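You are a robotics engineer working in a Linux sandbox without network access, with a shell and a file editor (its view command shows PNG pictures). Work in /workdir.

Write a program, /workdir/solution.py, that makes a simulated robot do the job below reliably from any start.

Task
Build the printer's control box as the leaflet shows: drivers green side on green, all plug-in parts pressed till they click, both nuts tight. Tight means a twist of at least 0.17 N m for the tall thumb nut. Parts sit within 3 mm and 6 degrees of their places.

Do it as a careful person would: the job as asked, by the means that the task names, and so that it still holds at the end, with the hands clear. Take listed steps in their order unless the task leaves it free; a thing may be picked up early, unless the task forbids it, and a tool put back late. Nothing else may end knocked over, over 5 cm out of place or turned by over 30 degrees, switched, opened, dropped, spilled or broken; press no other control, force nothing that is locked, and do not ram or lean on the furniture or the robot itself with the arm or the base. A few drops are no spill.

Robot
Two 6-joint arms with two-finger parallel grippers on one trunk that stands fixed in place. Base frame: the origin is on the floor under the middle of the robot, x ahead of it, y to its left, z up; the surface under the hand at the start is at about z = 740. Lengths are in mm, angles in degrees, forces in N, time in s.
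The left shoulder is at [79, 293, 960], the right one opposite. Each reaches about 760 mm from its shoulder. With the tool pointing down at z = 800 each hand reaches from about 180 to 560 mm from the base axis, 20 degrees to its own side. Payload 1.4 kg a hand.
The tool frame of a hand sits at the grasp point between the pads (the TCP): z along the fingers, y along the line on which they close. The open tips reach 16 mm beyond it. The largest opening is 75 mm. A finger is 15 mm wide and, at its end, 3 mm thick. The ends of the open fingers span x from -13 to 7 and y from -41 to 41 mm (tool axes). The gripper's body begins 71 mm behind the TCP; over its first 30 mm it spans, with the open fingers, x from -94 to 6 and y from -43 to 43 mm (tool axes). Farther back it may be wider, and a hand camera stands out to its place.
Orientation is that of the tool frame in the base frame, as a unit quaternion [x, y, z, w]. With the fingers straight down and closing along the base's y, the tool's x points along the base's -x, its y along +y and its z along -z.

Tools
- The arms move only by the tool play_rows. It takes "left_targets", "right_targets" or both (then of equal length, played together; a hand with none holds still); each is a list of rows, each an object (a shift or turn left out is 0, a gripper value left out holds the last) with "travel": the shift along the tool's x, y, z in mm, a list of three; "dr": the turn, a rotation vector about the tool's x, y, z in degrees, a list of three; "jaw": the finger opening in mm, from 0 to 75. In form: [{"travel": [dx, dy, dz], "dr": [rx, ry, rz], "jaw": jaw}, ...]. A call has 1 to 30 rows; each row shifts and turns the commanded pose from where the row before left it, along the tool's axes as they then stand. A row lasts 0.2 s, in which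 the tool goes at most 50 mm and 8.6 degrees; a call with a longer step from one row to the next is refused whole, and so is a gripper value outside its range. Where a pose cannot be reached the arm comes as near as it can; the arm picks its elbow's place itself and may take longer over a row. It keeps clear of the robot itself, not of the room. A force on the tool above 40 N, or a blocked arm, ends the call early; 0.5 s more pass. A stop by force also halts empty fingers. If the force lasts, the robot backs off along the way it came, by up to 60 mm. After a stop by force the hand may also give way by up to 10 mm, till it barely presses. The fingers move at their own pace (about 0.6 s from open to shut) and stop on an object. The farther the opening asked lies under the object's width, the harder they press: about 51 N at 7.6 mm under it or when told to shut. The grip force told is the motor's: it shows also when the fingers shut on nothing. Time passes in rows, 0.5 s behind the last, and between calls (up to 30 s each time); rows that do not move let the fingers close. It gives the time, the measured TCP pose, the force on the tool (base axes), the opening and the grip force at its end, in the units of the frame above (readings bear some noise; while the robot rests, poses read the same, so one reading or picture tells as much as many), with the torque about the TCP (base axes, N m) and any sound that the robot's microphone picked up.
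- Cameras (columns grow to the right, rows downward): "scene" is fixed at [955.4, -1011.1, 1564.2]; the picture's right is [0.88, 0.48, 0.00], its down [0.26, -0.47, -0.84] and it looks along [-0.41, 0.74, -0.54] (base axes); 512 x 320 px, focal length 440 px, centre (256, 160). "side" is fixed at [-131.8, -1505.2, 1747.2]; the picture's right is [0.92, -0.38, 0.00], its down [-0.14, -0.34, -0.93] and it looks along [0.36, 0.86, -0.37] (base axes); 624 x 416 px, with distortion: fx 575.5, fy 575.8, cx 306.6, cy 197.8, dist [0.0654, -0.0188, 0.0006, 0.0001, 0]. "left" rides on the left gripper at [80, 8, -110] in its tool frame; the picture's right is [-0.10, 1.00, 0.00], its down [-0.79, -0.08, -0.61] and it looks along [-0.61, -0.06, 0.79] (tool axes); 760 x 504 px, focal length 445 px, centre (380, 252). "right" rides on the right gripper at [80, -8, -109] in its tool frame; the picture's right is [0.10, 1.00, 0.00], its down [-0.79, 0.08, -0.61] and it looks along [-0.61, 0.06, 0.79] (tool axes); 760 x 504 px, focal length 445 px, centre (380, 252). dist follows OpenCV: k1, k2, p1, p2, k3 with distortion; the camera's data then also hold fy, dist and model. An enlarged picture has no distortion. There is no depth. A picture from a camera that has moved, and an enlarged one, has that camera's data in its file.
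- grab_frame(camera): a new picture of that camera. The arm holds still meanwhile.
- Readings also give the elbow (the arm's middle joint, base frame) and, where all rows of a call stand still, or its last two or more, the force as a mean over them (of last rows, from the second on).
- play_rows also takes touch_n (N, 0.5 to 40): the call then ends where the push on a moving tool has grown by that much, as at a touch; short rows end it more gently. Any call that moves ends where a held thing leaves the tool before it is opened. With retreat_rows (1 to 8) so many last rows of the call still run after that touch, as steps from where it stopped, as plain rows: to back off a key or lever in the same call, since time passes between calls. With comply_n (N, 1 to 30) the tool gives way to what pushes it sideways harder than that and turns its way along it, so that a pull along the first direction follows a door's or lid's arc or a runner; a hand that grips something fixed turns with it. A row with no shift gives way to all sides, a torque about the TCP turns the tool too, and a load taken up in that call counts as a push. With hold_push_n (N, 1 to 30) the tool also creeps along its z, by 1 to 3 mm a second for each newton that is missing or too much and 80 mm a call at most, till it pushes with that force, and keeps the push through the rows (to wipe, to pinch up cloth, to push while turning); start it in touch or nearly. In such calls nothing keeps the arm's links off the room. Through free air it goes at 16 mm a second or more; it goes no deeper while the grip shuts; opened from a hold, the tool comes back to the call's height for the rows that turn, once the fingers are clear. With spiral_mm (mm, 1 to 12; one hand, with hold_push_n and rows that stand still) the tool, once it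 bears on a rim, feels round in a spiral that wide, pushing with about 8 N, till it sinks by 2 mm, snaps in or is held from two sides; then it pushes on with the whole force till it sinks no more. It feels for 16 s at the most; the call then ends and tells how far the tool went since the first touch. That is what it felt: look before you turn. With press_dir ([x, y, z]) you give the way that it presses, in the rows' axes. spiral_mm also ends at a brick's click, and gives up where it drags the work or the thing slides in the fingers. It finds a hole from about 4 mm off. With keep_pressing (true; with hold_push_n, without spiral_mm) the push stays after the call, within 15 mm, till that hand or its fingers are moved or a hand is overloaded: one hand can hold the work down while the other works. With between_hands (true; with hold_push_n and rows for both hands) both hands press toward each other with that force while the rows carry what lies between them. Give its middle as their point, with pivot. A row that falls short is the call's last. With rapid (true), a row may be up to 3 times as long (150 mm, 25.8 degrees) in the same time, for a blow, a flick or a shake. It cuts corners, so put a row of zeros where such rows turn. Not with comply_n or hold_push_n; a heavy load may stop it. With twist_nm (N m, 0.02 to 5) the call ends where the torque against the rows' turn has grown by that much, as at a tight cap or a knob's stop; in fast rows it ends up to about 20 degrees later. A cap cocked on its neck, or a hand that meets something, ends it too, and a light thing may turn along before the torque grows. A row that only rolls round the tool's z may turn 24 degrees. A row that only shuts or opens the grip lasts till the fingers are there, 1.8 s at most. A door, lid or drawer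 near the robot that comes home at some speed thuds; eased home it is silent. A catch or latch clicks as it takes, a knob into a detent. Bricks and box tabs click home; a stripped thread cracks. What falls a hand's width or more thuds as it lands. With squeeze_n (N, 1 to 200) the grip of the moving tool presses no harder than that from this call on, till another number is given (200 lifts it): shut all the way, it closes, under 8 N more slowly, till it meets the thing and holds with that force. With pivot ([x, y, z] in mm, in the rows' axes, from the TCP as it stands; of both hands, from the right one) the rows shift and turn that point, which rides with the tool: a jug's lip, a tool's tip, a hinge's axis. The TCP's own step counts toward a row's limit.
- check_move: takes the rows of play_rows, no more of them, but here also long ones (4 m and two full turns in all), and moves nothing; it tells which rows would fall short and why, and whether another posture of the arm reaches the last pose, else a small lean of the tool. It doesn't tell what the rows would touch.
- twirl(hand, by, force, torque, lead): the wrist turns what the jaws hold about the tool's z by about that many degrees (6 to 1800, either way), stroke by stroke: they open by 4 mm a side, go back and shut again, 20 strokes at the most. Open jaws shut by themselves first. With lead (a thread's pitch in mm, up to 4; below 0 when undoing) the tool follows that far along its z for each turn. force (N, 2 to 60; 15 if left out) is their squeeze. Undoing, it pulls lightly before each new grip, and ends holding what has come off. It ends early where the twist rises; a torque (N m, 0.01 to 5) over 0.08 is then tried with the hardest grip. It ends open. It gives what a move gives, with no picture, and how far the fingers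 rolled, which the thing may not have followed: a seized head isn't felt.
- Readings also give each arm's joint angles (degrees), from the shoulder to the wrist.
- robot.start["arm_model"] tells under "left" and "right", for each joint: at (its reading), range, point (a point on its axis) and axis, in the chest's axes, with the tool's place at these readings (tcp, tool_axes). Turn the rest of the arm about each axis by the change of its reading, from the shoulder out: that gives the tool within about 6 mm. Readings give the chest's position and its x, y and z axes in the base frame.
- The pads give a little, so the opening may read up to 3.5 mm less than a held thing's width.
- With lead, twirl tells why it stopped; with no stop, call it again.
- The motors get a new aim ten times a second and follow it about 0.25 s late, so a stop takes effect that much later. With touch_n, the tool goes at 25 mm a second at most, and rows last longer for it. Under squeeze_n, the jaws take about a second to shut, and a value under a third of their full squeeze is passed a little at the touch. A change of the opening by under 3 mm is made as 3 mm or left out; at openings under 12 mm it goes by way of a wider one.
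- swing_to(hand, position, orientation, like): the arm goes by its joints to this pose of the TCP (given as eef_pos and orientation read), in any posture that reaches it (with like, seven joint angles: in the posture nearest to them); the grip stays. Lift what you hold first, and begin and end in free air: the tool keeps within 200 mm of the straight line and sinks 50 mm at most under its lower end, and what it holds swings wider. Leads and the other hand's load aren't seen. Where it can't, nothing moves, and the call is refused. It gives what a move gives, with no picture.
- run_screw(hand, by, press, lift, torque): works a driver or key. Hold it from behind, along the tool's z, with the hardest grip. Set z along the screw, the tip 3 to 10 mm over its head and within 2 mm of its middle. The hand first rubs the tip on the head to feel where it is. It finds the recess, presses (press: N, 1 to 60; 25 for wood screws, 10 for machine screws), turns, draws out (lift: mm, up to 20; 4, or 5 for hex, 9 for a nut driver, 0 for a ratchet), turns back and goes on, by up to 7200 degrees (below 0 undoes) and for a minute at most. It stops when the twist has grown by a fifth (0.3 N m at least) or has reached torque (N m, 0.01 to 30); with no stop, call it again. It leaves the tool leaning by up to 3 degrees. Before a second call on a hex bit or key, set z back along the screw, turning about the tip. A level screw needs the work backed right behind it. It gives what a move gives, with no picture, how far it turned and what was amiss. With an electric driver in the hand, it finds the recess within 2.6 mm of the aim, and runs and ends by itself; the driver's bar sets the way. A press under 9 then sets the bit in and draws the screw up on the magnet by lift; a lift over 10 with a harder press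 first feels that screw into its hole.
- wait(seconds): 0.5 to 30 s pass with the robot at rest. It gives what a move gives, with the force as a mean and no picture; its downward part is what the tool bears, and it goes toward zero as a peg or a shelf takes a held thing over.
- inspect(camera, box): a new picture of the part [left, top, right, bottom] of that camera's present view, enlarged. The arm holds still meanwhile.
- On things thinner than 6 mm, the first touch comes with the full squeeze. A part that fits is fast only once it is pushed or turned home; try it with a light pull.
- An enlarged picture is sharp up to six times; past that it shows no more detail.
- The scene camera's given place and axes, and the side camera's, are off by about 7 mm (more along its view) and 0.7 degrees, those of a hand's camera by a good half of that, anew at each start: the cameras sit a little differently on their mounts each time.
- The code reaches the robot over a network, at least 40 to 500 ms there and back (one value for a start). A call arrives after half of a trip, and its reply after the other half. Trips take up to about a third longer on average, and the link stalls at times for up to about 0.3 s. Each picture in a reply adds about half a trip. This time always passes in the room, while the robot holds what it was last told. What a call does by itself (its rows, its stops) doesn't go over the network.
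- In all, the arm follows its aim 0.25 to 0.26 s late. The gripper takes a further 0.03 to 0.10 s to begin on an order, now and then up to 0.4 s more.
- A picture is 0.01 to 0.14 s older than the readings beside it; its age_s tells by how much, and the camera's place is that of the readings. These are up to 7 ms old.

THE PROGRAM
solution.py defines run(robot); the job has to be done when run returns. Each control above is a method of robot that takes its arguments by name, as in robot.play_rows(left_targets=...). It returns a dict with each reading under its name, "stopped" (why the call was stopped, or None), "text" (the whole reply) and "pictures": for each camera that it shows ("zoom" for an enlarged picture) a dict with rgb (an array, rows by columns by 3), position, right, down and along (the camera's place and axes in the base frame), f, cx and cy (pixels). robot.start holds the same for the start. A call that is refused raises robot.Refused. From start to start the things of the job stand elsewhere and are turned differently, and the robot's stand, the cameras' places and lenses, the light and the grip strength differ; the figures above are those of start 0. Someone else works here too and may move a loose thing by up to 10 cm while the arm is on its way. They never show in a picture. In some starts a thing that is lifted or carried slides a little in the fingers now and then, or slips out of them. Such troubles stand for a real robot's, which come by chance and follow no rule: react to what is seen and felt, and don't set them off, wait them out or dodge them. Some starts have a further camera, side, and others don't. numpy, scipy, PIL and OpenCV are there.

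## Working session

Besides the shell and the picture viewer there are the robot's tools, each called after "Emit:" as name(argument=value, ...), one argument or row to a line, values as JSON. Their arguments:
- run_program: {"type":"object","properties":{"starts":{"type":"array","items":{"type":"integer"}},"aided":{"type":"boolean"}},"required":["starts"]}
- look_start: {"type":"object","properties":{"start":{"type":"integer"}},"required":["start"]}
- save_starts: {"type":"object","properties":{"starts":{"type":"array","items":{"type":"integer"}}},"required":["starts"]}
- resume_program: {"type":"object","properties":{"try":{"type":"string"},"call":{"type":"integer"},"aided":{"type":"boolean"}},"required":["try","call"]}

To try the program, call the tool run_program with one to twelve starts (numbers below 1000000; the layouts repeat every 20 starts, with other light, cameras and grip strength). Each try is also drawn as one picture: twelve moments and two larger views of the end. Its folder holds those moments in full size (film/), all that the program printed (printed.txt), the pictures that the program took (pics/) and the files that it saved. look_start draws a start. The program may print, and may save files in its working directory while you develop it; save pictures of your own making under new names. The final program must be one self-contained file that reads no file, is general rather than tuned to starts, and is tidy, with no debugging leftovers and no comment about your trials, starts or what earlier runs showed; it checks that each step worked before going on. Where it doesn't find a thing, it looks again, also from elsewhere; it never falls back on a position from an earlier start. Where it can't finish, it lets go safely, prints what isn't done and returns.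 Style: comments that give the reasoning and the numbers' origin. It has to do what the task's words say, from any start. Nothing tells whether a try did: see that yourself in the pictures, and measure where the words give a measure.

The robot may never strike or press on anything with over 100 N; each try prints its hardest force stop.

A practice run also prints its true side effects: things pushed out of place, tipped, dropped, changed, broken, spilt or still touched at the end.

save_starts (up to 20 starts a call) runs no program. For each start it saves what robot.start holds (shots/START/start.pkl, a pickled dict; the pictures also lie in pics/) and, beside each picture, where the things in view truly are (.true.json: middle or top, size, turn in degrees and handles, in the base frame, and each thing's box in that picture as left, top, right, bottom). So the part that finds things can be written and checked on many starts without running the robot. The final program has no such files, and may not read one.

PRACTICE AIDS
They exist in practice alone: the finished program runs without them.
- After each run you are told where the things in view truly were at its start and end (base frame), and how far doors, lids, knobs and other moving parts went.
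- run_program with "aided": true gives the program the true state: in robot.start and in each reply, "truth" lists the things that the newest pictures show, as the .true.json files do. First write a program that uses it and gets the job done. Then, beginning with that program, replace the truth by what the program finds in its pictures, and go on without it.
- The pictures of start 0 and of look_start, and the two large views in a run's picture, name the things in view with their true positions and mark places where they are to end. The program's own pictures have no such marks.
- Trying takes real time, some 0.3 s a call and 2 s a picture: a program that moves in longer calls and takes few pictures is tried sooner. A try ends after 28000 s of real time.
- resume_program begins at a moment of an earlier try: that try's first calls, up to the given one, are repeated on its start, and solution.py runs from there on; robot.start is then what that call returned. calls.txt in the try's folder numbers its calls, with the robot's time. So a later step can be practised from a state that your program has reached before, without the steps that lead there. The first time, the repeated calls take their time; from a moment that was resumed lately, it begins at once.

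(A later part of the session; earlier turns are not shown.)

```bash
cd /workdir && cat src/80_plan.py
```

```text
# ---------------------------------------------------------------------------
# Planning: which hand takes a part how, and how it is turned by passing it from hand to hand.
# Costs are on one scale, on which a handover counts 10; what can't be done costs infinity.
# ---------------------------------------------------------------------------

# The fingers come up to a part this far from it on each side, and look first from this far back.
PLAY, STANDOFF = 4, 45
# A nut is started on its thread by this many degrees before it is let go.
FIRST_TURN = 60


def over(values, limit):
    return np.maximum(values - limit, 0)


def reach_cost(hand, *stacks):
    """The cost of being in each of several poses: near a joint's end the soft arm falls short."""
    room = np.min([hand.arm.room(poses) for poses in stacks], axis=0)
    return np.where(room > 2, 0.04 * over(14, room) ** 2, np.inf)


def tilt_of(poses):
    return np.degrees(np.arccos(np.clip(-poses[..., 2, 2], -1, 1)))


def crowding(bench, part, T, width):
    """The cost of the hand's nearness, at pose T, to the other parts, the leaflet and unknown ground."""
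    hand = gripper(round(width), PLAY)
    skin, least = carry(T, hand.skin), 10
    for other in bench.parts:
        if other is not part and norm(other.middle - T[:3, 3]) < other.kind.shape.radius + 110:
            bulk, back = other.kind.bulk, inv(other.T)
            least = min(least, (bulk.clearance(carry(back, skin)) - hand.slack).min(),
                        hand.clearance(carry(inv(T) @ other.T, bulk.points)).min())
    if bench.overstep(skin) > 10:
        return np.inf
    sides = ConvexHull(bench.ground).equations
    beyond = (skin[skin[:, 2] < TABLE + Hand.TRAVEL, :2] @ sides[:, :2].T + sides[:, 2]).max(initial=0)
    return over(3.5, least) ** 2 + over(beyond, 15) ** 1.5 / 25 + 0.3 * over(bench.overstep(skin), -10)


def pick_options(hand, part):
    """For each grasp of a lying part, its cost and the tool's pose in the part's frame.

    The hand may lean sideways a little, since the part lines up with the pads as they shut,
    and may stay higher to keep the fingertips above whatever the part lies on.
    """
    grasps, floor = part.kind.grasps, part.corners[:, 2].min()
    costs, chosen = np.full(len(grasps), np.inf), [None] * len(grasps)
    for skew in (0, -8, 8, -16, 16):
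        poses = part.T @ np.array([grasp.T for grasp in grasps]) @ shift(12 * Z) @ spin(skew * X) @ shift(-12 * Z)
        lift = np.array([over(floor + 0.7, carry(T, gripper(round(grasp.width), PLAY).corners)[:, 2].min())
                         for T, grasp in zip(poses, grasps)])
        poses[:, 2, 3] += lift
        rough = (reach_cost(hand, poses, poses @ shift(-STANDOFF * Z)) + (tilt_of(poses) / 22) ** 2
                 + (skew / 6) ** 2 + 0.6 * lift ** 2 + [grasp.cost for grasp in grasps])
        for i, grasp in enumerate(grasps):
            if rough[i] < costs[i] and lift[i] < grasp.depth + 1 and tilt_of(poses[i]) < 55:
                cost = (rough[i] + crowding(hand.bench, part, poses[i], grasp.width)
                        + 18 * sum(map(grasp.likeness, part.failed)))
                if cost < costs[i]:
                    costs[i], chosen[i] = cost, inv(part.T) @ poses[i]
    return costs, chosen


def finish_options(hand, part, grasps, seat, check=True):
    """For each grasp, the cost of setting the part on its seat with it, and the best of the part's twins."""
    kind, costs = part.kind, []
    for twin in kind.twins:
        poses = seat @ twin @ np.array([grasp.T for grasp in grasps])
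        stacks = [poses, shift(30 * Z) @ poses]
        if kind is NUT:
            stacks += [seat @ spin(-share * FIRST_TURN * Z) @ inv(seat) @ poses for share in (0.5, 1)]
        cost = reach_cost(hand, *stacks) + (tilt_of(poses) / kind.lean) ** 2 * 9 + [grasp.cost for grasp in grasps]
        cost[tilt_of(poses) > kind.lean] = np.inf
        for i in np.flatnonzero(np.isfinite(cost) & check):
            near = crowding(hand.bench, part, poses[i], grasps[i].width)
            cost[i] += near if near < 9 else np.inf
        costs.append(cost)
    return np.min(costs, axis=0), [kind.twins[i] for i in np.argmin(costs, axis=0)]


def holding_option(hand, hood, seat):
    """How this hand best presses on the hood (at that pose) while the other turns the nut on this seat: cost and pose.

    The turning hand sweeps a cone, from 25 mm round its tips to 110 mm round its body. This hand
    has to keep out of that, and its wrist on its own side.
    """
    stud = (hood @ seat)[:3, 3]
    places = carry(hood, [[-np.sign(seat[0, 3]) * x, y, 34] for x, y in ((58, 0), (54, -32), (54, 32), (0, -35), (0, 35))])
    poses = stack(np.tile(ATTITUDES, (len(places), 1, 1)), np.repeat(places, len(ATTITUDES), axis=0)) @ shift(-TIP * Z)
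    costs = reach_cost(hand, poses, shift(30 * Z) @ poses) + (tilt_of(poses) / 30) ** 2
    poses, costs = poses[np.isfinite(costs)], costs[np.isfinite(costs)]
    if not len(poses):
        return np.inf, None
    skin = carry_each(poses, gripper(0).skin)
    clear = (norm((skin - stud)[..., :2], axis=2) - np.interp(skin[..., 2] - stud[2], (31, 105), (25, 110))).min(1)
    beside = (carry_each(poses, -hand.arm.TOOL[None])[:, 0, 1] - stud[1]) * hand.arm.side
    costs += (over(50, clear) / 20) ** 2 + (over(160, beside) / 40) ** 2 + 0.3 * over(hand.bench.overstep(skin), -10)
    costs[(clear < 5) | (beside < 50) | (carry(inv(hood), skin)[..., 2].min(1) < 34 - 6)] = np.inf
    return costs.min(), poses[costs.argmin()]


def turning_option(hand, hood, seat):
    """How this hand best turns the nut on this seat: cost, its pose in the hood's frame as a stroke begins,
    and the stroke's degrees. Far out it has to lean, and to make do with short strokes.

    The pads are 40 mm over the seat: on the knob from the first turn to the last, with their tips
    5 mm over the hood's top.
    """
    options = []
    for lean in (0, 12, 24):
        grasps = np.array([seat @ pose(turn(-yaw * Z) @ DOWN @ turn(-lean * Y), 40 * Z) @ shift([1, 0, -9])
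                           for yaw in range(0, 360, 10)])
        poses = hood @ grasps
        costs = (reach_cost(hand, poses, poses @ shift(-STANDOFF * Z))
                 + 0.1 * over(hand.bench.overstep(carry_each(poses, Arm.HULL)), -10))
        for stroke in (60, 100, 140):
            total = np.max([np.roll(costs, -k) for k in range(stroke // 10 + 1)], axis=0) + (lean / 12) ** 2 + 140 / stroke
            options.append((total.min(), grasps[total.argmin()], stroke))
    return min(options, key=lambda option: option[0])


def fastening_plan(bench, hood, seat):
    """The best way to tighten the nut on this seat: cost, turning hand, its grasp, stroke, and the other's pose."""
    plans = [(np.inf, None, None, None, None)]
    for hand in bench.hands:
        cost, grasp, stroke = turning_option(hand, hood, seat)
        if np.isfinite(cost):
            more, holder = holding_option(hand.other, hood, seat)
            plans.append((cost + more, hand, grasp, stroke, holder))
    return min(plans, key=lambda plan: plan[0])


def shown(kind, give, takes):
    """For each taking grasp, the share of the part that its camera sees past the giver's fingers."""
    back, middle = inv(give.T), kind.shape.middle
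    eyes = carry(back, [carry(take.T, [80, 0, -125]) for take in takes])
    points = carry(back, middle + 0.7 * (kind.bulk.corners - middle))
    return np.mean([fingers(round(give.width)).cast(point, eyes - point)[0] > 1 for point in points], axis=0)


def pass_costs(kind, gives, takes, spare=0.8):
    """The cost of passing a part from each of some grasps to each of others: the hands must not touch."""
    def nearest(these, those):
        hands = [gripper(round(grasp.width), PLAY) for grasp in those]
        skin = np.vstack([carry(grasp.T, hand.skin) for grasp, hand in zip(those, hands)])
        slack, first = np.concatenate([hand.slack for hand in hands]), np.cumsum([0] + [len(h.skin) for h in hands[:-1]])
        return np.array([np.minimum.reduceat(gripper(round(g.width), PLAY).clearance(carry(inv(g.T), skin)) - slack, first)
                         for g in these])

    least = nearest(gives, takes)
    least = np.minimum(least, (least if gives is takes else nearest(takes, gives)).T)
    # The wrists can't bend far enough for the hands to face each other squarely.
    a, b = (np.array([grasp.T[:3, 2] for grasp in grasps]) for grasps in (gives, takes))
    apart = np.degrees(np.arccos(np.clip(a @ b.T, -1, 1)))
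    cost = 10 + 1.5 * over(4, least) ** 2 + 0.4 * over(apart, 150) + [grasp.cost for grasp in takes]
    cost += 60 * over(0.5, np.array([shown(kind, give, takes) for give in gives]))
    return np.where((least > spare) & (apart < 167), cost, np.inf)


@functools.lru_cache(None)
def pass_table(kind):
    return pass_costs(kind, kind.grasps, kind.grasps)


def meeting_poses(giver):
    """Poses in which a hand can hold a part out to the other, midway between them and well over the table."""
    places = giver.bench.random.uniform([340, -90, 870], [450, 90, 1010], (12000, 3))
    poses = stack(Rotation.from_quat(giver.bench.random.normal(size=(len(places), 4))).as_matrix(), places)
    poses = poses[poses[:, 1, 2] * giver.arm.side < 0.2]
    return poses[np.isfinite(meeting_cost(giver, poses))]


def meeting_cost(hand, poses):
    cost = reach_cost(hand, poses, poses @ shift(-STANDOFF * Z)) + 4 * over(poses[:, 1, 2] * hand.arm.side, -0.3)
    fine = np.flatnonzero(np.isfinite(cost))
    points = carry_each(poses[fine], gripper(30).corners)
    cost[fine[(points[..., 2].min(1) < TABLE + Hand.TRAVEL) | (hand.bench.overstep(points) > 0)]] = np.inf
    return cost


def meeting(giver, poses, relative):
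    """The best of the giver's poses for a taker that stands so relative to it: low, lest a part falls far,
    and away from the table's near edge."""
    cost = (meeting_cost(giver, poses) + meeting_cost(giver.other, poses @ relative)
            + (poses[:, 2, 3] - 870) / 70 + (450 - poses[:, 0, 3]) / 70)
    return cost.min(), poses[cost.argmin()]


def costs_to_go(bench, part, seat):
    """For each hand and grasp, the cost from there to the seat, by three handovers at most."""
    finish = {hand: finish_options(hand, part, part.kind.grasps, seat)[0] for hand in bench.hands}
    costs = finish
    for _ in range(3 * part.kind.small):
        costs = {hand: np.minimum(finish[hand], (pass_table(part.kind) + costs[hand.other]).min(1)) for hand in bench.hands}
    return costs


def case_options(bench, case, loads, seats):
    """Where the case may be pulled to, as (cost of the move, cost of the work there, hand, grasp, pose).

    It only goes toward the robot, along the lane in which it stands, and may be turned. loads are
    the large parts that are still to be put on, with their seats, and seats those of the nuts. The
    plug-in parts need no reckoning: where a hand can turn both nuts, it reaches the sockets between them.
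    """
    picks = {(hand, part): pick_options(hand, part)[0] for hand in bench.hands for part in [case] + [p for p, _ in loads]}

    def work(T):
        cost = sum((2 if part.kind is CARD else 1)
                   * min((picks[hand, part] + finish_options(hand, part, part.kind.grasps, T @ seat, False)[0]).min()
                         for hand in bench.hands).clip(0, 60) for part, seat in loads)
        return cost + sum(min(40, fastening_plan(bench, T @ HOOD_SEAT, seat)[0]) for seat in seats)

    def shoving(way):
        points = np.vstack([np.zeros((1, 3))] + [part.corners for part in bench.parts if part not in bench.built])
        least = min(CASE.bulk.clearance(carry(inv(T), points * [1, 1, 0] + (TABLE + 7) * Z)).min() for T in way)
        return min(0.7 * over(22, least), 20)

    options, (x, y, z) = [(0, work(case.T), None, None, case.T)], case.T[:3, 3]
    grasps = np.array([grasp.T for grasp in CASE.grasps])
    # At x = 390 it still stands wholly on a table whose edge may be as far out as 310.
    for goal_x, yaw in itertools.product({min(x, 390), min(x, 420), min(x, 450)}, range(-180, 180, 15)):
        goal = pose(turn(yaw * Z) @ case.T[:3, :3], [goal_x, y, z])
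        way = [blend(case.T, goal, share) for share in np.linspace(0.1, 1, 10)]
        costs = {hand: picks[hand, case] + reach_cost(hand, *(T @ grasps for T in way)) for hand in bench.hands}
        hand = min(costs, key=lambda hand: costs[hand].min())
        options.append((3 + costs[hand].min() + abs(yaw) / 45 + shoving(way), work(goal), hand, costs[hand].argmin(), goal))
    return options
```

```bash
cd /workdir && cat src/85_skills.py
```

```text
# ---------------------------------------------------------------------------
# Skills: taking, passing, and setting in
# ---------------------------------------------------------------------------

def close_in(hand, part, grasp):
    """Bring the open fingers round a part in steps. After each the part is measured anew by this
    hand's own camera, so the arm's errors drop out."""
    planned, passed, seen = part.T, part is hand.other.load, 0
    mark = hand.bench.top if part in hand.bench.built else part
    hand.travel(part.T @ grasp.T @ shift(-STANDOFF * Z))
    # Where a finger has found no room, open less widely.
    hand.set_jaws(grasp.width + 2 * (PLAY if passed or not part.failed else 2.5))
    for back in (STANDOFF, 24, 9):
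        hand.settle(part.T @ grasp.T @ shift(-back * Z), 1.5 if back > 20 else 0.8, tries=2)
        if gap(hand.T, part.T @ grasp.T)[0] > back + 20:
            raise Trouble(f'the {hand.name} hand does not get to the {part.kind.name}')
        shows = hand.measure(mark, 4 if seen else 14, (3 if seen else 8, 3 if passed or seen else 8))
        seen += shows
        if back < STANDOFF and not seen or back < 20 and not shows and seen < 2:
            part.lost = not passed
            raise Trouble(f'the {part.kind.name} is not where it was')
        if gap(planned, part.T)[1] > 12:
            raise Trouble(f'the {part.kind.name} is turned otherwise than it seemed')
    hand.settle(part.T @ grasp.T @ shift(-4 * Z), 0.6, tries=3)
    hand.settle(part.T @ grasp.T, 0.8, tries=2)
    # A finger may have come down on the rim of a board. That will do if the pads have enough of the part.
    kind, got = part.kind, Grasp(inv(part.T) @ hand.T, grasp.width)
    short = (inv(got.T) @ grasp.T)[2, 3] > grasp.depth - (0.5 if hand.touching else -1)
    if short and (passed or not kind.small or kind.overlap(kind.pinched(got).T, got.width, 0.7) < 3):
        raise Trouble(f'something is in the way beside the {part.kind.name}')


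def grip(hand, part, grasp):
    """Shut the fingers. The pads give by up to 3.5 mm; they centre the part and line it up."""
    hand.shut()
    if not max(grasp.width - 4.5, 0.8) < hand.opening < grasp.width + 2:
        part.lost = part is not hand.other.load
        raise Trouble(f'the {hand.name} hand missed the {part.kind.name}')
    hand.load, hand.hold = part, part.kind.pinched(Grasp(inv(part.T) @ hand.T, grasp.width, grasp.depth))


def let_go(hand, opening, back=STANDOFF):
    hand.load = None
    hand.set_jaws(opening)
    hand.follow([hand.T @ shift(-back * Z)], pace=12)


def take(hand, part, grasp):
    """Grip a part that lies or that the other hand holds. If that fails, back off and shun this grasp,
    unless it was planned on a wrong attitude."""
    planned = part.T
    try:
        close_in(hand, part, grasp)
        grip(hand, part, grasp)
    except Trouble:
        if gap(planned, part.T)[1] <= 12:
            part.failed.append(grasp)
        let_go(hand, max(hand.opening, grasp.width + 2 * PLAY))
        raise
    part.failed = []


def check_load(hand):
    """Measure how the load sits in the fingers. If that fits poorly it may have swung far round, so
    look for it in any attitude; or the light may spoil the picture, so turn the hand a little."""
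    def worth(found):
        held = kind.overlap(inv(hand.mount @ found.T) @ shift(2 * Z), hand.opening + 1, 2.5) > 0
        return found.score * (kind.accepts(found) and held)

    part, kind = hand.load, hand.load.kind
    for _ in range(3):
        view, blockers = hand.zoom(part.corners, 12), hand.blockers(part)
        found = hand.locate(part, 8, (4, 10), [view])
        if worth(found) < 1.15:
            pads = carry(hand.T, [12 * Z])
            view = hand.zoom(pads, 1.8 * kind.shape.radius)
            other = max((recognise(kind, view, carry(inv(hand.eye), place), None, blockers)
                         for place in (part.middle, pads[0])), key=worth)
            if worth(other) > max(worth(found) + 0.12, 1):
                found = other
        if worth(found) and hand.note(part, found, view, blockers):
            return
        hand.travel(hand.T @ spin(25 * np.sign(hand.q[5]) * hand.arm.side * Z))
    raise Trouble(f'the {kind.name} does not show in the {hand.name} hand')


def lift(hand):
    """Go straight up; and with a load, which may slip out, away from the table's near edge."""
    hand.follow([shift(25 * Z) @ hand.T], pace=10)
    T = hand.kept_out(hand.T, hand.extent)
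    inward = shift(over(400, T[0, 3]) * X) @ T
    hand.follow([T] + [inward] * bool(hand.load and hand.arm.room(inward) > 4))


def pick(hand, part, grasp):
    hand.other.withdraw()
    take(hand, part, grasp)
    lift(hand)
    check_load(hand)


def hand_over(giver, grasp, T):
    """The giver holds its load out at pose T, and the other hand takes it with this grasp."""
    taker, part = giver.other, giver.load
    taker.withdraw()
    giver.travel(T)
    giver.settle(T, 3, tries=1)
    planned = giver.hold
    check_load(giver)
    if gap(planned.T, giver.hold.T)[1] > 10 or not np.isfinite(pass_costs(part.kind, [giver.hold], [grasp], -1)).all():
        raise Trouble(f'the {part.kind.name} has slid in the {giver.name} hand')
    take(taker, part, grasp)
    let_go(giver, giver.hold.width + 2 * PLAY, STANDOFF + 15)
    giver.withdraw()
    check_load(taker)


def push(hand, force, rows=5, **options):
    """Bear straight down with this force (N); through free air the tool goes about 16 mm a second."""
    stopped = hand.play([{}] * rows, hold_push_n=force, press_dir=hand.downward, **options)['stopped']
    if stopped:
        raise Trouble(f'the {hand.name} hand was stopped: {stopped}')


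def release(hand):
    """Let the bent arm relax before opening, lest it spring aside and take the part along.
    Tells whether that went smoothly."""
    opening, hand.load, smooth = hand.hold.width + 2 * PLAY, None, False
    with contextlib.suppress(Trouble):
        push(hand, 2)
        smooth = not hand.play([{}] * 5, comply_n=1)['stopped']
    with contextlib.suppress(Trouble):
        let_go(hand, opening)
    return smooth


def misfit(part, base, seat):
    """How far the part's feet are off their places sideways, and how high the highest of them is."""
    feet = part.kind.feet
    off = carry(inv(base.T @ seat) @ part.T, feet) - feet
    return norm(off[:, :2], axis=1).max(), off[:, 2].max()


def compare(hand, base, seat, reach):
    """Measure the load and what it goes on through the same lens, so that the camera's errors cancel."""
    part, before = hand.load, hand.hold.T
    near = hand.zoom(np.vstack([part.corners, carry(base.T @ seat, part.kind.bulk.corners)]), 4)
    if not hand.measure(part, 4, (2, 4), [near]):
        check_load(hand)
    if gap(before, hand.hold.T)[1] > 15:
        raise Trouble(f'the {part.kind.name} has turned in the {hand.name} hand')
    views = [hand.zoom(base.corners, reach + 2)] + [near] * part.kind.small
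    return hand.measure(base, reach, (reach / 2, 2), views)


def hover(hand, base, seat, height):
    """The tool's pose with the load's feet this high over their holes."""
    return base.T @ seat @ shift((hand.load.kind.entry + height) * Z) @ hand.hold.T


def aim(hand, base, seat):
    """Bring the feet close over the seat. The joints have some backlash that the readings don't show,
    so the last word is the camera's."""
    def aimed(within):
        sideways, high = misfit(hand.load, base, seat)
        L('aim', height, '%.1f' % sideways, off(hand, base, seat))  #D
        return sideways < within and high < hand.load.kind.entry + 5.5

    height = 7
    hand.follow([hover(hand, base, seat, height)], pace=10)
    for _ in range(4):
        compare(hand, base, seat, 4)
        if aimed(0.8):
            return
        for _ in range(4):
            height = max(height - 1.3, 3)
            hand.follow([hover(hand, base, seat, height)], pace=10)
            if aimed(0.6):
                break


# If well aimed tries miss, the load is measured a little wrongly; then the aim goes round the seat.
ASIDE = [0 * X] * 2 + [radius * turn(degrees * Z) @ X for radius, first in ((1.1, 0), (1.7, 45), (2.4, 0))
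                       for degrees in first + np.array([0, 180, 90, 270])]


def insert(hand, base, seat):
    """Lower the load until its feet are in their holes.

    Each move of the soft arm ends up to a millimetre off, about the play that the feet have, and the
    arm is too soft to slide them sideways. So aim, touch down lightly, and on a miss lift and aim anew.
    """
    part, kind, misses = hand.load, hand.load.kind, 0
    hand.other.withdraw()
    hand.travel(hover(hand, base, seat, 32))
    seen = compare(hand, base, seat, 14)
    hand.follow([hover(hand, base, seat, 16)], pace=10)
    seen += compare(hand, base, seat, 6 if seen else 14)
    # A large part may hide the case; that has been measured just before.
    for _ in ASIDE if seen or not kind.small else []:
        target = seat @ shift(ASIDE[misses])
        aim(hand, base, target)
        push(hand, 4, rows=5 + int(kind.entry / 2))
        compare(hand, base, seat, 4)
        L('peck', misses, kind.name, '%.1f %.1f' % misfit(part, base, seat), off(hand, base, seat), 'votes %.2f' % part.votes)  #D
        sideways, high = misfit(part, base, seat)
        # From 2.2 mm off, a driver's pins go down outside the socket's walls.
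        if high < kind.entry - (1.3 if kind in (NUT, FUSE) else 2.7) and sideways < (1.6 if kind is DRIVER else 4):
            return
        misses += misfit(part, base, target)[0] < 1
        hand.follow([shift((kind.entry + 7 - high) * Z) @ hand.T], pace=10)
    base.lost = True
    part.failed += [hand.hold] * bool(seen)
    raise Trouble(f'the {kind.name} does not find its place')


def press_home(hand):
    """Push harder and harder, up to the 30 N that the tool allows, until the part clicks."""
    for force in (12, 19, 24, 27, 30, 30):
        if 'snap' in hand.bench.heard:
            break
        push(hand, force)
    if 'snap' not in hand.bench.heard:
        push(hand, 2)
        hand.load.failed.append(hand.hold)
        raise Trouble(f'the {hand.load.kind.name} does not click')


def sits(hand, part, base, seat):
    """Whether the part, let go, shows on its seat: within the task's 3 mm and 6 degrees.

    Under the hood little of the case shows, but a hood that isn't on its studs lies aslant or far off.
    """
    if part.kind is not HOOD:
        hand.measure(base, 8, (4, 2))
    if not hand.measure(part, 8, (4, 4)):
        return False
    distance, degrees = gap(base.T @ seat, part.T)
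    L('sits', part.kind.name, '%.1f %.1f' % (distance, degrees), (inv(base.T @ seat) @ part.T)[:3, 3], turn_of(inv(base.T @ seat) @ part.T))  #D
    return distance < (7 if part.kind is HOOD else 2.6) and degrees < {CARD: 2.2, HOOD: 3.3}.get(part.kind, 5)


def wind(hand, stud, degrees, **options):
    """Carry the hand round a stud (a pose, with z along it), clockwise from above."""
    steps = np.linspace(0, degrees, int(abs(degrees) / 7.5) + 2)[1:]
    return hand.follow([stud @ spin(-step * Z) @ inv(stud) @ hand.T for step in steps], **options)


def bear_on(hand, T, force, **options):
    """Press down with shut fingertips at pose T."""
    hand.travel(shift(30 * Z) @ T)
    hand.shut()
    hand.settle(shift(8 * Z) @ T, 1, tries=3)
    push(hand, 5, rows=8)
    if gap(hand.T, T)[0] > 12:
        raise Trouble(f'the {hand.name} hand does not bear where it should')
    push(hand, force, **options)


# Squeeze (N) and twist (N m) for a nut. While it runs freely the squeeze is light, since a hard one rocks the
# box. The last twist is half as much again as the task's 0.17, since it is only reckoned from the motors.
RUNNING, TIGHTENING = (14, 0.1), (200, 0.26)


def screw_down(hand, nut, hood, seat, grasp, stroke):
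    """Turn the nut stroke by stroke until it is down, and then until two strokes running end at the full twist.

    The fingers go by the hood, which shows far better than the nut between them. The nut is down after
    6 turns; 10 leave room for slip.
    """
    opening, down, stops = 40, False, 0
    close_in(hand, hood, Grasp(grasp, opening - 2 * PLAY, 6))
    for turned in range(stroke, 10 * 360, stroke):
        squeeze, twist = TIGHTENING if down else RUNNING
        try:
            hand.shut(squeeze)
            if abs(hand.opening - 23) > 4:
                hand.bench.built.remove(nut)
                nut.lost = True
                raise Trouble('the nut is not on its stud')
            start = hand.T
            stopped = wind(hand, hood.T @ seat, stroke, twist_nm=twist)
            L('stroke', down, stopped, '%.0f' % gap(start, hand.T)[1], 'w', hand.opening, 'at', (inv(hood.T @ seat) @ hand.T)[:3, 3], 'F', np.array(hand.read('contact_force')), 'Tq', np.array(hand.read('ft_torque')) * 100, tru('nut', nut), tru('case'))  #D
        finally:
            hand.set_jaws(opening)
        stops = stops + 1 if down and stopped else 0
        down = down or stopped or turned > 6 * 360
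        if stops == 2:
            return
        wind(hand, hood.T @ seat, -gap(start, hand.T)[1])
        if not hand.measure(hood, 8, (4, 2)):
            hood.lost = True
            raise Trouble('the box has moved')
        hand.settle(hood.T @ grasp, 1.2, tries=2)
    raise Trouble('the nut does not come tight')
```

```bash
cd /workdir && cat src/90_job.py; cat devtail.py
```

```text
# ---------------------------------------------------------------------------
# The job
# ---------------------------------------------------------------------------

WANTED = {CASE: 1, CARD: 1, HOOD: 1, DRIVER: 4, TERMINAL: 1, FUSE: 1, NUT: 2}


class Job:
    TRIES = 14

    def __init__(self, robot):
        self.bench, self.done, self.staged = Bench(robot), 0, None

    def known(self, kind):
        """The parts of a kind that have been found; if none is loose, look for more first."""
        bench = self.bench
        if all(part in bench.built for part in bench.parts if part.kind is kind):
            survey(bench, {kind: sum(part.kind is kind for part in bench.parts) + 1})
        parts = [part for part in bench.parts if part.kind is kind and part not in bench.built]
        if not parts:
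            raise Trouble(f'no {kind.name} is to be found')
        return parts

    def built(self, kind):
        return next(part for part in self.bench.built if part.kind is kind)

    def find_again(self, part):
        """Search for a lost part, first near where it was."""
        bench = self.bench
        if part in bench.built:
            part.lost, part = False, bench.top
            part.lost = True
        count = sum(other.kind is part.kind and not other.lost for other in bench.parts)
        if survey(bench, {part.kind: count + 1}, near=part.middle):
            raise Trouble(f'the {part.kind.name} is not to be found again')
        found = bench.parts.pop()
        twin = min(part.kind.twins, key=lambda twin: gap(found.T @ twin, part.T)[1])
        if max(gap(found.T @ twin, part.T)) > 20:
            part.failed = []
        bench.move(part, found.T @ twin)
        part.lost, part.votes = False, found.votes

    def put_aside(self, hand):
        """Set the load down on the freest ground that this hand reaches, and let go."""
        bench, part = self.bench, hand.load
        places = CELLS[(CELLS[:, 0] > 370) & (CELLS[:, 0] < bench.ground[:, 0].max() - 60) & (np.abs(CELLS[:, 1]) < 330)]
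        taken = np.vstack([carry(other.T, other.kind.bulk.points) for other in bench.parts if other is not part])
        free = np.minimum(norm(places[:, None, :2] - taken[:, :2], axis=2).min(1), part.kind.shape.radius + 60)
        turns = ATTITUDES[tilt_of(ATTITUDES) < 25]
        poses = stack(np.tile(turns, (len(places), 1, 1)), np.repeat(places + 40 * Z, len(turns), axis=0))
        tipped = tilt_of(poses @ inv(hand.hold.T) @ flip(X)) * (not part.kind.small)
        T = poses[(reach_cost(hand, poses) + tilt_of(poses) / 5 + tipped - np.repeat(free, len(turns))).argmin()]
        hand.other.withdraw()
        hand.travel(shift((TABLE + 35 - carry(T, hand.extent)[:, 2].min()) * Z) @ T)
        push(hand, 3, rows=25)
        part.lost, part.failed = True, []
        release(hand)

    def recover(self):
        """After trouble, make sure of what the hands hold and of where the parts are."""
        for hand in self.bench.hands:
            if hand.load and hand.opening < 0.8:
                hand.load.lost, hand.load = True, None
            if hand.load:
                lift(hand)
                # After much trouble with one hold, it is best to begin afresh.
                with contextlib.suppress(Trouble):
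                    if len(hand.load.failed) < 4:
                        check_load(hand)
                        continue
                self.put_aside(hand)
        for part in [part for part in self.bench.parts if part.lost]:
            if part.lost:
                self.find_again(part)

    def attempt(self, step, *arguments):
        for tries in range(self.TRIES):
            try:
                if tries or any(part.lost for part in self.bench.parts):
                    self.recover()
                return step(*arguments)
            except Trouble as trouble:
                print(f'Trouble: {trouble}')
                L('TROUBLE', trouble)  #D
        raise Trouble(f'gave up after {self.TRIES} tries')

    def stage_case(self):
        """The hands can point straight down only near the robot. Pull the case there by an ear, if need be."""
        bench = self.bench
        bench.built = bench.built or self.known(CASE)
        case, steps = self.built(CASE), STEPS[self.done:]
        loads = [(self.known(kind)[0], seat) for kind, _, seat in steps if not kind.small]
        for moves in range(3):
            options = case_options(bench, case, loads, [seat for kind, _, seat in steps if kind is NUT])
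            move, work, hand, i, goal = min(options, key=lambda option: option[0] * (1 + 2 * moves) + option[1])
            L('stage', options[0][1], move, work, hand and hand.name, goal[:3, 3], heading(goal[:3, 0]))  #D
            if hand is None:
                break
            hand.other.withdraw()
            take(hand, case, Grasp(pick_options(hand, case)[1][i], CASE.grasps[i].width))
            start, held = case.T, inv(case.T) @ hand.T
            goal = shift((start - goal)[2, 3] * Z) @ goal
            n = int(max(gap(start, goal)[0] / 12, gap(start, goal)[1] / 4)) + 1
            way = [blend(start, goal, (k + 1) / n) for k in range(n)]
            try:
                hand.follow([T @ held for T in way], pace=20)
                hand.settle(goal @ held, 4, tries=1)
                hand.play([{}] * 5, comply_n=1)
            finally:
                # Whatever lay close to the way may have been pushed along.
                for part in bench.parts:
                    part.lost |= min(CASE.bulk.clearance(carry(inv(T), part.corners)).min() for T in way) < 15
                case.lost = True
                let_go(hand, 50)
            self.recover()
        self.staged = case.T

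    def rehearse(self, hand, base, T):
        """A large part will hide the case. So measure that now, with the empty hand just over pose T."""
        hand.other.withdraw()
        hand.travel(shift(40 * Z) @ T)
        hand.set_jaws(75)
        inner = self.bench.built[1:2]
        if not all(hand.measure(part, 14, (8, 3)) for part in inner or [base]):
            base.lost = True
            raise Trouble(f'the {base.kind.name} is not where it was')
        hand.measure(base, 3, (2, 1))

    def pick_best(self, kind, base, seat):
        """Pick the part, hand and grasp that lead to the seat most easily."""
        bench, options = self.bench, []
        for part in self.known(kind):
            to_go = costs_to_go(bench, part, base.T @ seat)
            for hand in bench.hands:
                costs, poses = pick_options(hand, part)
                i = (costs + to_go[hand]).argmin()
                options.append((costs[i] + to_go[hand][i], hand, part, Grasp(poses[i], kind.grasps[i].width)))
        cost, hand, part, grasp = min(options, key=lambda option: option[0])
        if not np.isfinite(cost):
            part.lost = True
            raise Trouble(f'no way shows to take the {kind.name}')
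        L('pick', kind.name, '%.1f' % cost, hand.name, part.middle, desc(grasp))  #D
        if not kind.small and norm(part.middle - base.middle) > 60:
            twin = finish_options(hand, part, [grasp], base.T @ seat)[1][0]
            self.rehearse(hand, base, base.T @ seat @ twin @ grasp.T)
        pick(hand, part, grasp)
        return hand

    def fetch(self, kind, base, seat):
        """Get a part into a hand, held so that it can be set in. Returns the hand, and the seat as the part fits it."""
        bench = self.bench
        hand = next((hand for hand in bench.hands if hand.load), None) or self.pick_best(kind, base, seat)
        part = hand.load
        for _ in range(5):
            costs, twins = finish_options(hand, part, [hand.hold], base.T @ seat)
            onward = np.full(1, np.inf)
            if kind.small:
                onward = pass_costs(kind, [hand.hold], kind.grasps)[0] + costs_to_go(bench, part, base.T @ seat)[hand.other]
                onward += [10 * sum(map(grasp.likeness, part.failed)) for grasp in kind.grasps]
            L('holding', desc(hand.hold), 'finish %.1f onward %.1f' % (costs[0], onward.min()))  #D
            if costs[0] + 12 * sum(map(hand.hold.likeness, part.failed)) <= min(onward.min(), 45):
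                return hand, seat @ twins[0]
            poses, options = meeting_poses(hand), [(np.inf, None, None)]
            for i in np.argsort(onward)[:min(16, np.isfinite(onward).sum())]:
                cost, T = meeting(hand, poses, inv(hand.hold.T) @ kind.grasps[i].T)
                options.append((onward[i] + cost, kind.grasps[i], T))
            cost, grasp, T = min(options, key=lambda option: option[0])
            if grasp is None:
                break
            L('pass %.1f' % cost, desc(grasp), T[:3, 3], T[:3, 2] * 100)  #D
            hand_over(hand, grasp, T)
            hand = hand.other
        self.put_aside(hand)
        raise Trouble(f'the {kind.name} could not be turned in the hands')

    def set_in(self, kind, base, seat):
        """Fetch a part and set it on its seat. Returns the hand, the part and the seat as the part fits it."""
        hand, seat = self.fetch(kind, base, seat)
        checkpoint(self, 'holding ' + kind.name)  #D
        self.bench.heard = ''
        insert(hand, base, seat)
        checkpoint(self, 'inserted ' + kind.name)  #D
        return hand, hand.load, seat

    def lay(self, kind, base, seat):
        """Card and hood lie loosely on their pins."""
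        hand, part, seat = self.set_in(kind, base, seat)
        release(hand)
        if not sits(hand, part, base, seat):
            part.lost = True
            raise Trouble(f'the {kind.name} does not sit in its place')
        self.bench.build_in(part, base.T @ seat)

    def plug(self, kind, base, seat):
        """The small parts click. Where a jolt or the picture leaves a doubt, press once more from above."""
        hand, part, seat = self.set_in(kind, base, seat)
        press_home(hand)
        sure = release(hand) & sits(hand, part, base, seat)
        self.bench.build_in(part, base.T @ seat)
        if not sure:
            with contextlib.suppress(Trouble):
                bear_on(hand, pose(hand.T, carry(part.T, kind.bulk.corners[:, 2].max() * Z)) @ shift(-TIP * Z), 28)
            with contextlib.suppress(Trouble):
                lift(hand)

    def fasten(self, kind, hood, seat):
        """Start a nut, unless that has been done. Then one hand turns it, and the other keeps the box from spinning along."""
        bench = self.bench
        if bench.built[-1].kind is not kind or gap(bench.built[-1].T, hood.T @ seat)[0] > 20:
            hand, nut, _ = self.set_in(kind, hood, seat)
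            wind(hand, nut.T, FIRST_TURN, hold_push_n=3, press_dir=hand.downward)
            release(hand)
            bench.build_in(nut, hood.T @ seat @ shift(6 * Z))
            checkpoint(self, 'started')  #D
        nut, (cost, hand, grasp, stroke, holder) = bench.built[-1], fastening_plan(bench, hood.T, seat)
        if not np.isfinite(cost):
            self.stage_case()
            raise Trouble('the hands do not reach the nut')
        L('tighten', cost, hand.name, stroke, tilt_of(grasp), holder[:3, 3], holder[:3, 2] * 100)  #D
        hand.withdraw()
        try:
            bear_on(hand.other, holder, 20, keep_pressing=True)
            screw_down(hand, nut, hood, seat, grasp, stroke)
            nut.T = hood.T @ seat
            extra(hand, nut, hood, seat, grasp, stroke)  #D
        finally:
            for each in (hand, hand.other):
                with contextlib.suppress(Trouble):
                    lift(each)
                    each.withdraw()

    def install(self, kind, base_kind, seat):
        """One step of the leaflet. Should the box have been moved, it may first have to be pulled back."""
        if not any(hand.load for hand in self.bench.hands) and max(gap(self.staged, self.built(CASE).T)) > 30:
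            self.stage_case()
        (self.fasten if kind is NUT else self.plug if kind.small else self.lay)(kind, self.built(base_kind), seat)

    def prepare(self):
        self.attempt(calibrate_on_card, self.bench)
        self.attempt(survey, self.bench, WANTED)
        checkpoint(self, 'surveyed')  #D
        self.attempt(self.stage_case)
        checkpoint(self, 'staged')  #D

    def build(self):
        for step in STEPS[self.done:]:
            self.attempt(self.install, *step)
            self.done += 1
            checkpoint(self, 'done %d' % self.done)  #D

    def clear_hands(self):
        for hand in self.bench.hands:
            with contextlib.suppress(Trouble):
                if hand.load:
                    self.put_aside(hand)
                hand.withdraw()


def run(robot):
    job = Job(robot)
    try:
        job.prepare()
        job.build()
        print('The control box is built.')
    except Trouble as trouble:
        print(f'Stopped: {trouble}. Not done: {", ".join(kind.name for kind, _, _ in STEPS[job.done:])}.')
    finally:
        job.clear_hands()


# ======================= development harness (never part of the final program) =======================
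import builtins as _bi, pickle as _pk, time as _tm, os as _os, sys as _sys, traceback as _tb
np.set_printoptions(precision=1, suppress=True, linewidth=200)
_D = dict(n=0, log=None, bench=None, fits=[], t0=_tm.time(), truth={}, base=0)
def L(*a):
    if _D['log'] is None: _D['log'] = open('log.txt', 'w')
    b = _D['bench']
    _bi.print('%4d %6.0f' % (_D['n'], b.readings.get('time_s', 0) if b else 0), *a, file=_D['log'], flush=True)
KINDS = {k.name: k for k in (DRIVER, TERMINAL, FUSE, NUT, CARD, HOOD, CASE)}
_TN = {'motor driver': 'motor driver', 'terminal block': 'terminal block', 'fuse': 'flat fuse', 'thumb nut': 'tall thumb nut', 'card': 'controller card', 'hood': 'fan hood', 'case': 'controller case'}
_call0 = Bench.call
def _call(self, control, **a):
    _D['bench'] = self; _D['n'] += 1
    r = _call0(self, control, **a)
    if r.get('truth') and control in ('grab_frame', 'inspect'): _D['truth'] = r['truth']
    if control in ('grab_frame', 'inspect'): _D['k'] = _D.get('k', -1) + 1
    else:
        ex = [l for l in r['text'].split('\n') if l and not l.startswith(('time_s', 'left_', 'right_', 'chest', 'left joints', 'right joints', 'truth', 'head pan'))]
        h = a.get('hand') or ('left' if 'left_targets' in a else 'right')
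        rows = a.get(h + '_targets', [])
        L('   .', control if control != 'play_rows' else '', h[0], len(rows), 'd', np.sum([x.get('travel', [0, 0, 0]) for x in rows] + [[0, 0, 0]], 0), [x['jaw'] for x in rows if 'jaw' in x] or '',
          {k: v for k, v in a.items() if 'targets' not in k and k != 'hand'} or '', 'at', np.array(r[h + '_eef_pos']), 'F', np.array(r[h + '_contact_force']), 'w', r[h + '_grip_width'], r['stopped'] or '', ' | '.join(ex)[:300])
    return r
Bench.call = _call
_view0 = View.__init__
def _view(self, picture, white):
    _view0(self, picture, white); self.n = _D['n']; self.rgb = picture['rgb']; self.meta = dict(n=_D['n'], k=_D['k'], f=picture['f'], cx=picture['cx'], cy=picture['cy'], white=white)
View.__init__ = _view
def _sname(sh):
    for k in KINDS.values():
        if sh in k.looks: return k.name
    return ('fingers', round(2 * (np.abs(sh.corners[:, 1]).min() + .2)))
def _draw(tag, shape, F, view, blockers):
    im = view.rgb.copy()
    o = Outline(shape, F.T, view, blockers, 3000)
    for u in view.pixel(carry(F.T, o.points)): cv2.circle(im, (int((u[0] - .5) * 16), int((u[1] - .5) * 16)), 18, (255, 0, 255), -1, cv2.LINE_AA, 4)
    cv2.putText(im, '%d %s q%.2f a%.2f n%d' % (view.n, tag, F.quality, F.agreement, F.count), (5, 24), 0, .8, (255, 255, 0), 2, cv2.LINE_AA)
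    _os.makedirs('fits', exist_ok=True); cv2.imwrite('fits/%04d_%s.jpg' % (view.n, tag.replace(' ', '_')), im[..., ::-1], [1, 85])
def _terr(kind, T):
    ts = [t for t in _D['truth'] if t['name'] == _TN[kind.name]]
    if not ts: return ''
    m = carry(T, kind.shape.middle); t = min(ts, key=lambda t: norm(m - t['centre']))
    return 'vs truth %s yaw %.0f/%.0f tilt %.0f/%.0f' % (m - t['centre'], heading(T[:3, 0]), t['yaw'], angle(T[:3, 2], Z), t['tilt'])
def _keep(fn, rec):
    with open('fits.pkl', 'ab') as f: _pk.dump((fn, rec), f)
_track0, _rec0, _case0, _meas0, _ident0 = track, recognise, recognise_case, Hand.measure, identify
def track(shape, T, views, blockers, reach, doubt):
    F = _track0(shape, T, views, blockers, reach, doubt)
    nut = shape in NUT.looks[1:]
    if nut and F.score <= _D['F'].score: return F
    _D['F'] = F
    _keep('track', dict(shape=_sname(shape), T=T, views=[v.meta for v in views], blockers=[(_sname(s), P) for s, P in blockers], reach=reach, doubt=doubt, out=F.T, q=F.quality, a=F.agreement))
    _draw(str(_sname(shape)), shape, F, views[0], blockers); return F
def recognise(kind, view, place, up, blockers):
    F = _rec0(kind, view, place, up, blockers); _D['F'] = F
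    _keep('recognise', dict(shape=kind.name, views=[view.meta], place=place, up=up, blockers=[(_sname(s), P) for s, P in blockers], out=F.T, q=F.quality, a=F.agreement))
    _draw('new ' + kind.name, kind.shape, F, view, blockers); return F
def recognise_case(view, back, blockers):
    F = _case0(view, back, blockers); _D['F'] = F
    _keep('case', dict(shape='case', views=[view.meta], back=back, blockers=[(_sname(s), P) for s, P in blockers], out=F.T, q=F.quality, a=F.agreement))
    _draw('new case', CASE.shape, F, view, blockers); return F
def _meas(self, part, *a, **k):
    T0 = part.T; ok = _meas0(self, part, *a, **k); F = _D['F']; P = self.eye @ F.T; m = part.kind.shape.middle
    L('measure', self.name[0], part.kind.name, 'OK' if ok else 'BAD', 'q%.2f a%.2f n%d' % (F.quality, F.agreement, F.count), 'moved(tool)', self.T[:3, :3].T @ (carry(P, m) - carry(T0, m)), self.T[:3, :3].T @ turn_of(P @ inv(T0)), _terr(part.kind, P), 'v%.2f' % part.votes if part.kind.handed else '')
    return ok
Hand.measure = _meas
def identify(hand, kind, place, *a, **k):
    p = _ident0(hand, kind, place, *a, **k); F = _D['F']; P = hand.eye @ F.T
    L('identify', hand.name[0], kind.name, 'OK' if p[0] else 'BAD', place, 'q%.2f a%.2f n%d' % (F.quality, F.agreement, F.count), 'low %.0f' % (carry(P, kind.bulk.corners)[:, 2].min() - TABLE), _terr(kind, P)); return p
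_cal0 = calibrate
def calibrate(s):
    r = _cal0(s); L('calibrate', r, [(a.offsets, a.foot_shift) for a in dict.fromkeys(a for a, _, _ in s)]); return r
class _P(_pk.Pickler):
    def persistent_id(self, o):
        if isinstance(o, Kind): return ('kind', o.name)
        if o is _D['robot']: return ('robot', 0)
        if isinstance(o, type) and o.__name__ in ('Bench', 'Hand', 'Arm', 'Part', 'Grasp', 'Job'): return ('cls', o.__name__)
def _plain(o, memo):
    if id(o) in memo: return ('ref', memo[id(o)])
    if isinstance(o, Kind): return ('kind', o.name)
    if o is _D['robot']: return ('robot',)
    if type(o).__name__ in ('Bench', 'Hand', 'Arm', 'Part', 'Grasp', 'Job'):
        memo[id(o)] = k = len(memo); return ('obj', k, type(o).__name__, {a: _plain(v, memo) for a, v in o.__dict__.items() if a != 'readings'})
    if isinstance(o, (list, tuple)): return ('list', isinstance(o, tuple), [_plain(v, memo) for v in o])
    if isinstance(o, dict): return ('dict', [(_plain(k, memo), _plain(v, memo)) for k, v in o.items()])
    return ('val', o)
def _rich(p, memo):
    t = p[0]
    if t == 'ref': return memo[p[1]]
    if t == 'kind': return KINDS[p[1]]
    if t == 'robot': return _D['robot']
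    if t == 'obj':
        memo[p[1]] = o = object.__new__(globals()[p[2]])
        for a, v in p[3].items(): o.__dict__[a] = _rich(v, memo)
        return o
    if t == 'list': return (tuple if p[1] else list)(_rich(v, memo) for v in p[2])
    if t == 'dict': return {_rich(k, memo): _rich(v, memo) for k, v in p[1]}
    return p[1]
def checkpoint(o, tag=''):
    _os.makedirs('ck', exist_ok=True); b = _D['bench']
    _pk.dump((_D['n'], _plain(o, {}), {k: v for k, v in b.readings.items() if k not in ('pictures', 'truth')}), open('ck/%d.pkl' % _D['n'], 'wb')); L('== checkpoint', _D['n'], tag)
def restore(path):
    n, p, r = _pk.load(open(path, 'rb')); o = _rich(p, {}); b = o if isinstance(o, Bench) else o.bench
    b.readings = dict(r); b.readings.update(_D['robot'].start if _D['robot'] else {}); _D['n'] = n; _D['bench'] = b; return o
_print0 = _bi.print
def desc(g): return 'w%.0f pad%s a%+.0f'%(g.width,carry(g.T,[1,0,12]),angle(g.T[:3,2],-Z)*np.sign(g.T[2,0]+1e-6))
def off(hand, base, seat):
    D = inv(base.T @ seat) @ hand.load.T; return 'off %s %s' % (D[:3, 3], turn_of(D))
def peek(cam, at, half=60, tag='peek'):
    """a zoom of the scene camera, for the record only"""
    p = _D['robot'].start['pictures'].get(cam) or _D.get('scene'); d = np.array(at) - p['position']
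    u = np.array([d @ p['right'], d @ p['down']]) / (d @ p['along']) * p['f'] + [p['cx'], p['cy']]
    _D['bench'].call('inspect', camera=cam, box=[float(v) for v in (u[0] - half, u[1] - half * .625, u[0] + half, u[1] + half * .625)])
def tru(name, near=None):
    ts = [t for t in _D['bench'].readings.get('truth', []) if name in t['name'] and (near is None or norm(near.middle - t['centre']) < 40)]
    return ' '.join('<%d %d %d y%d t%d>' % (*t['centre'], t['yaw'], t['tilt']) for t in ts)
def extra(*a): pass
```

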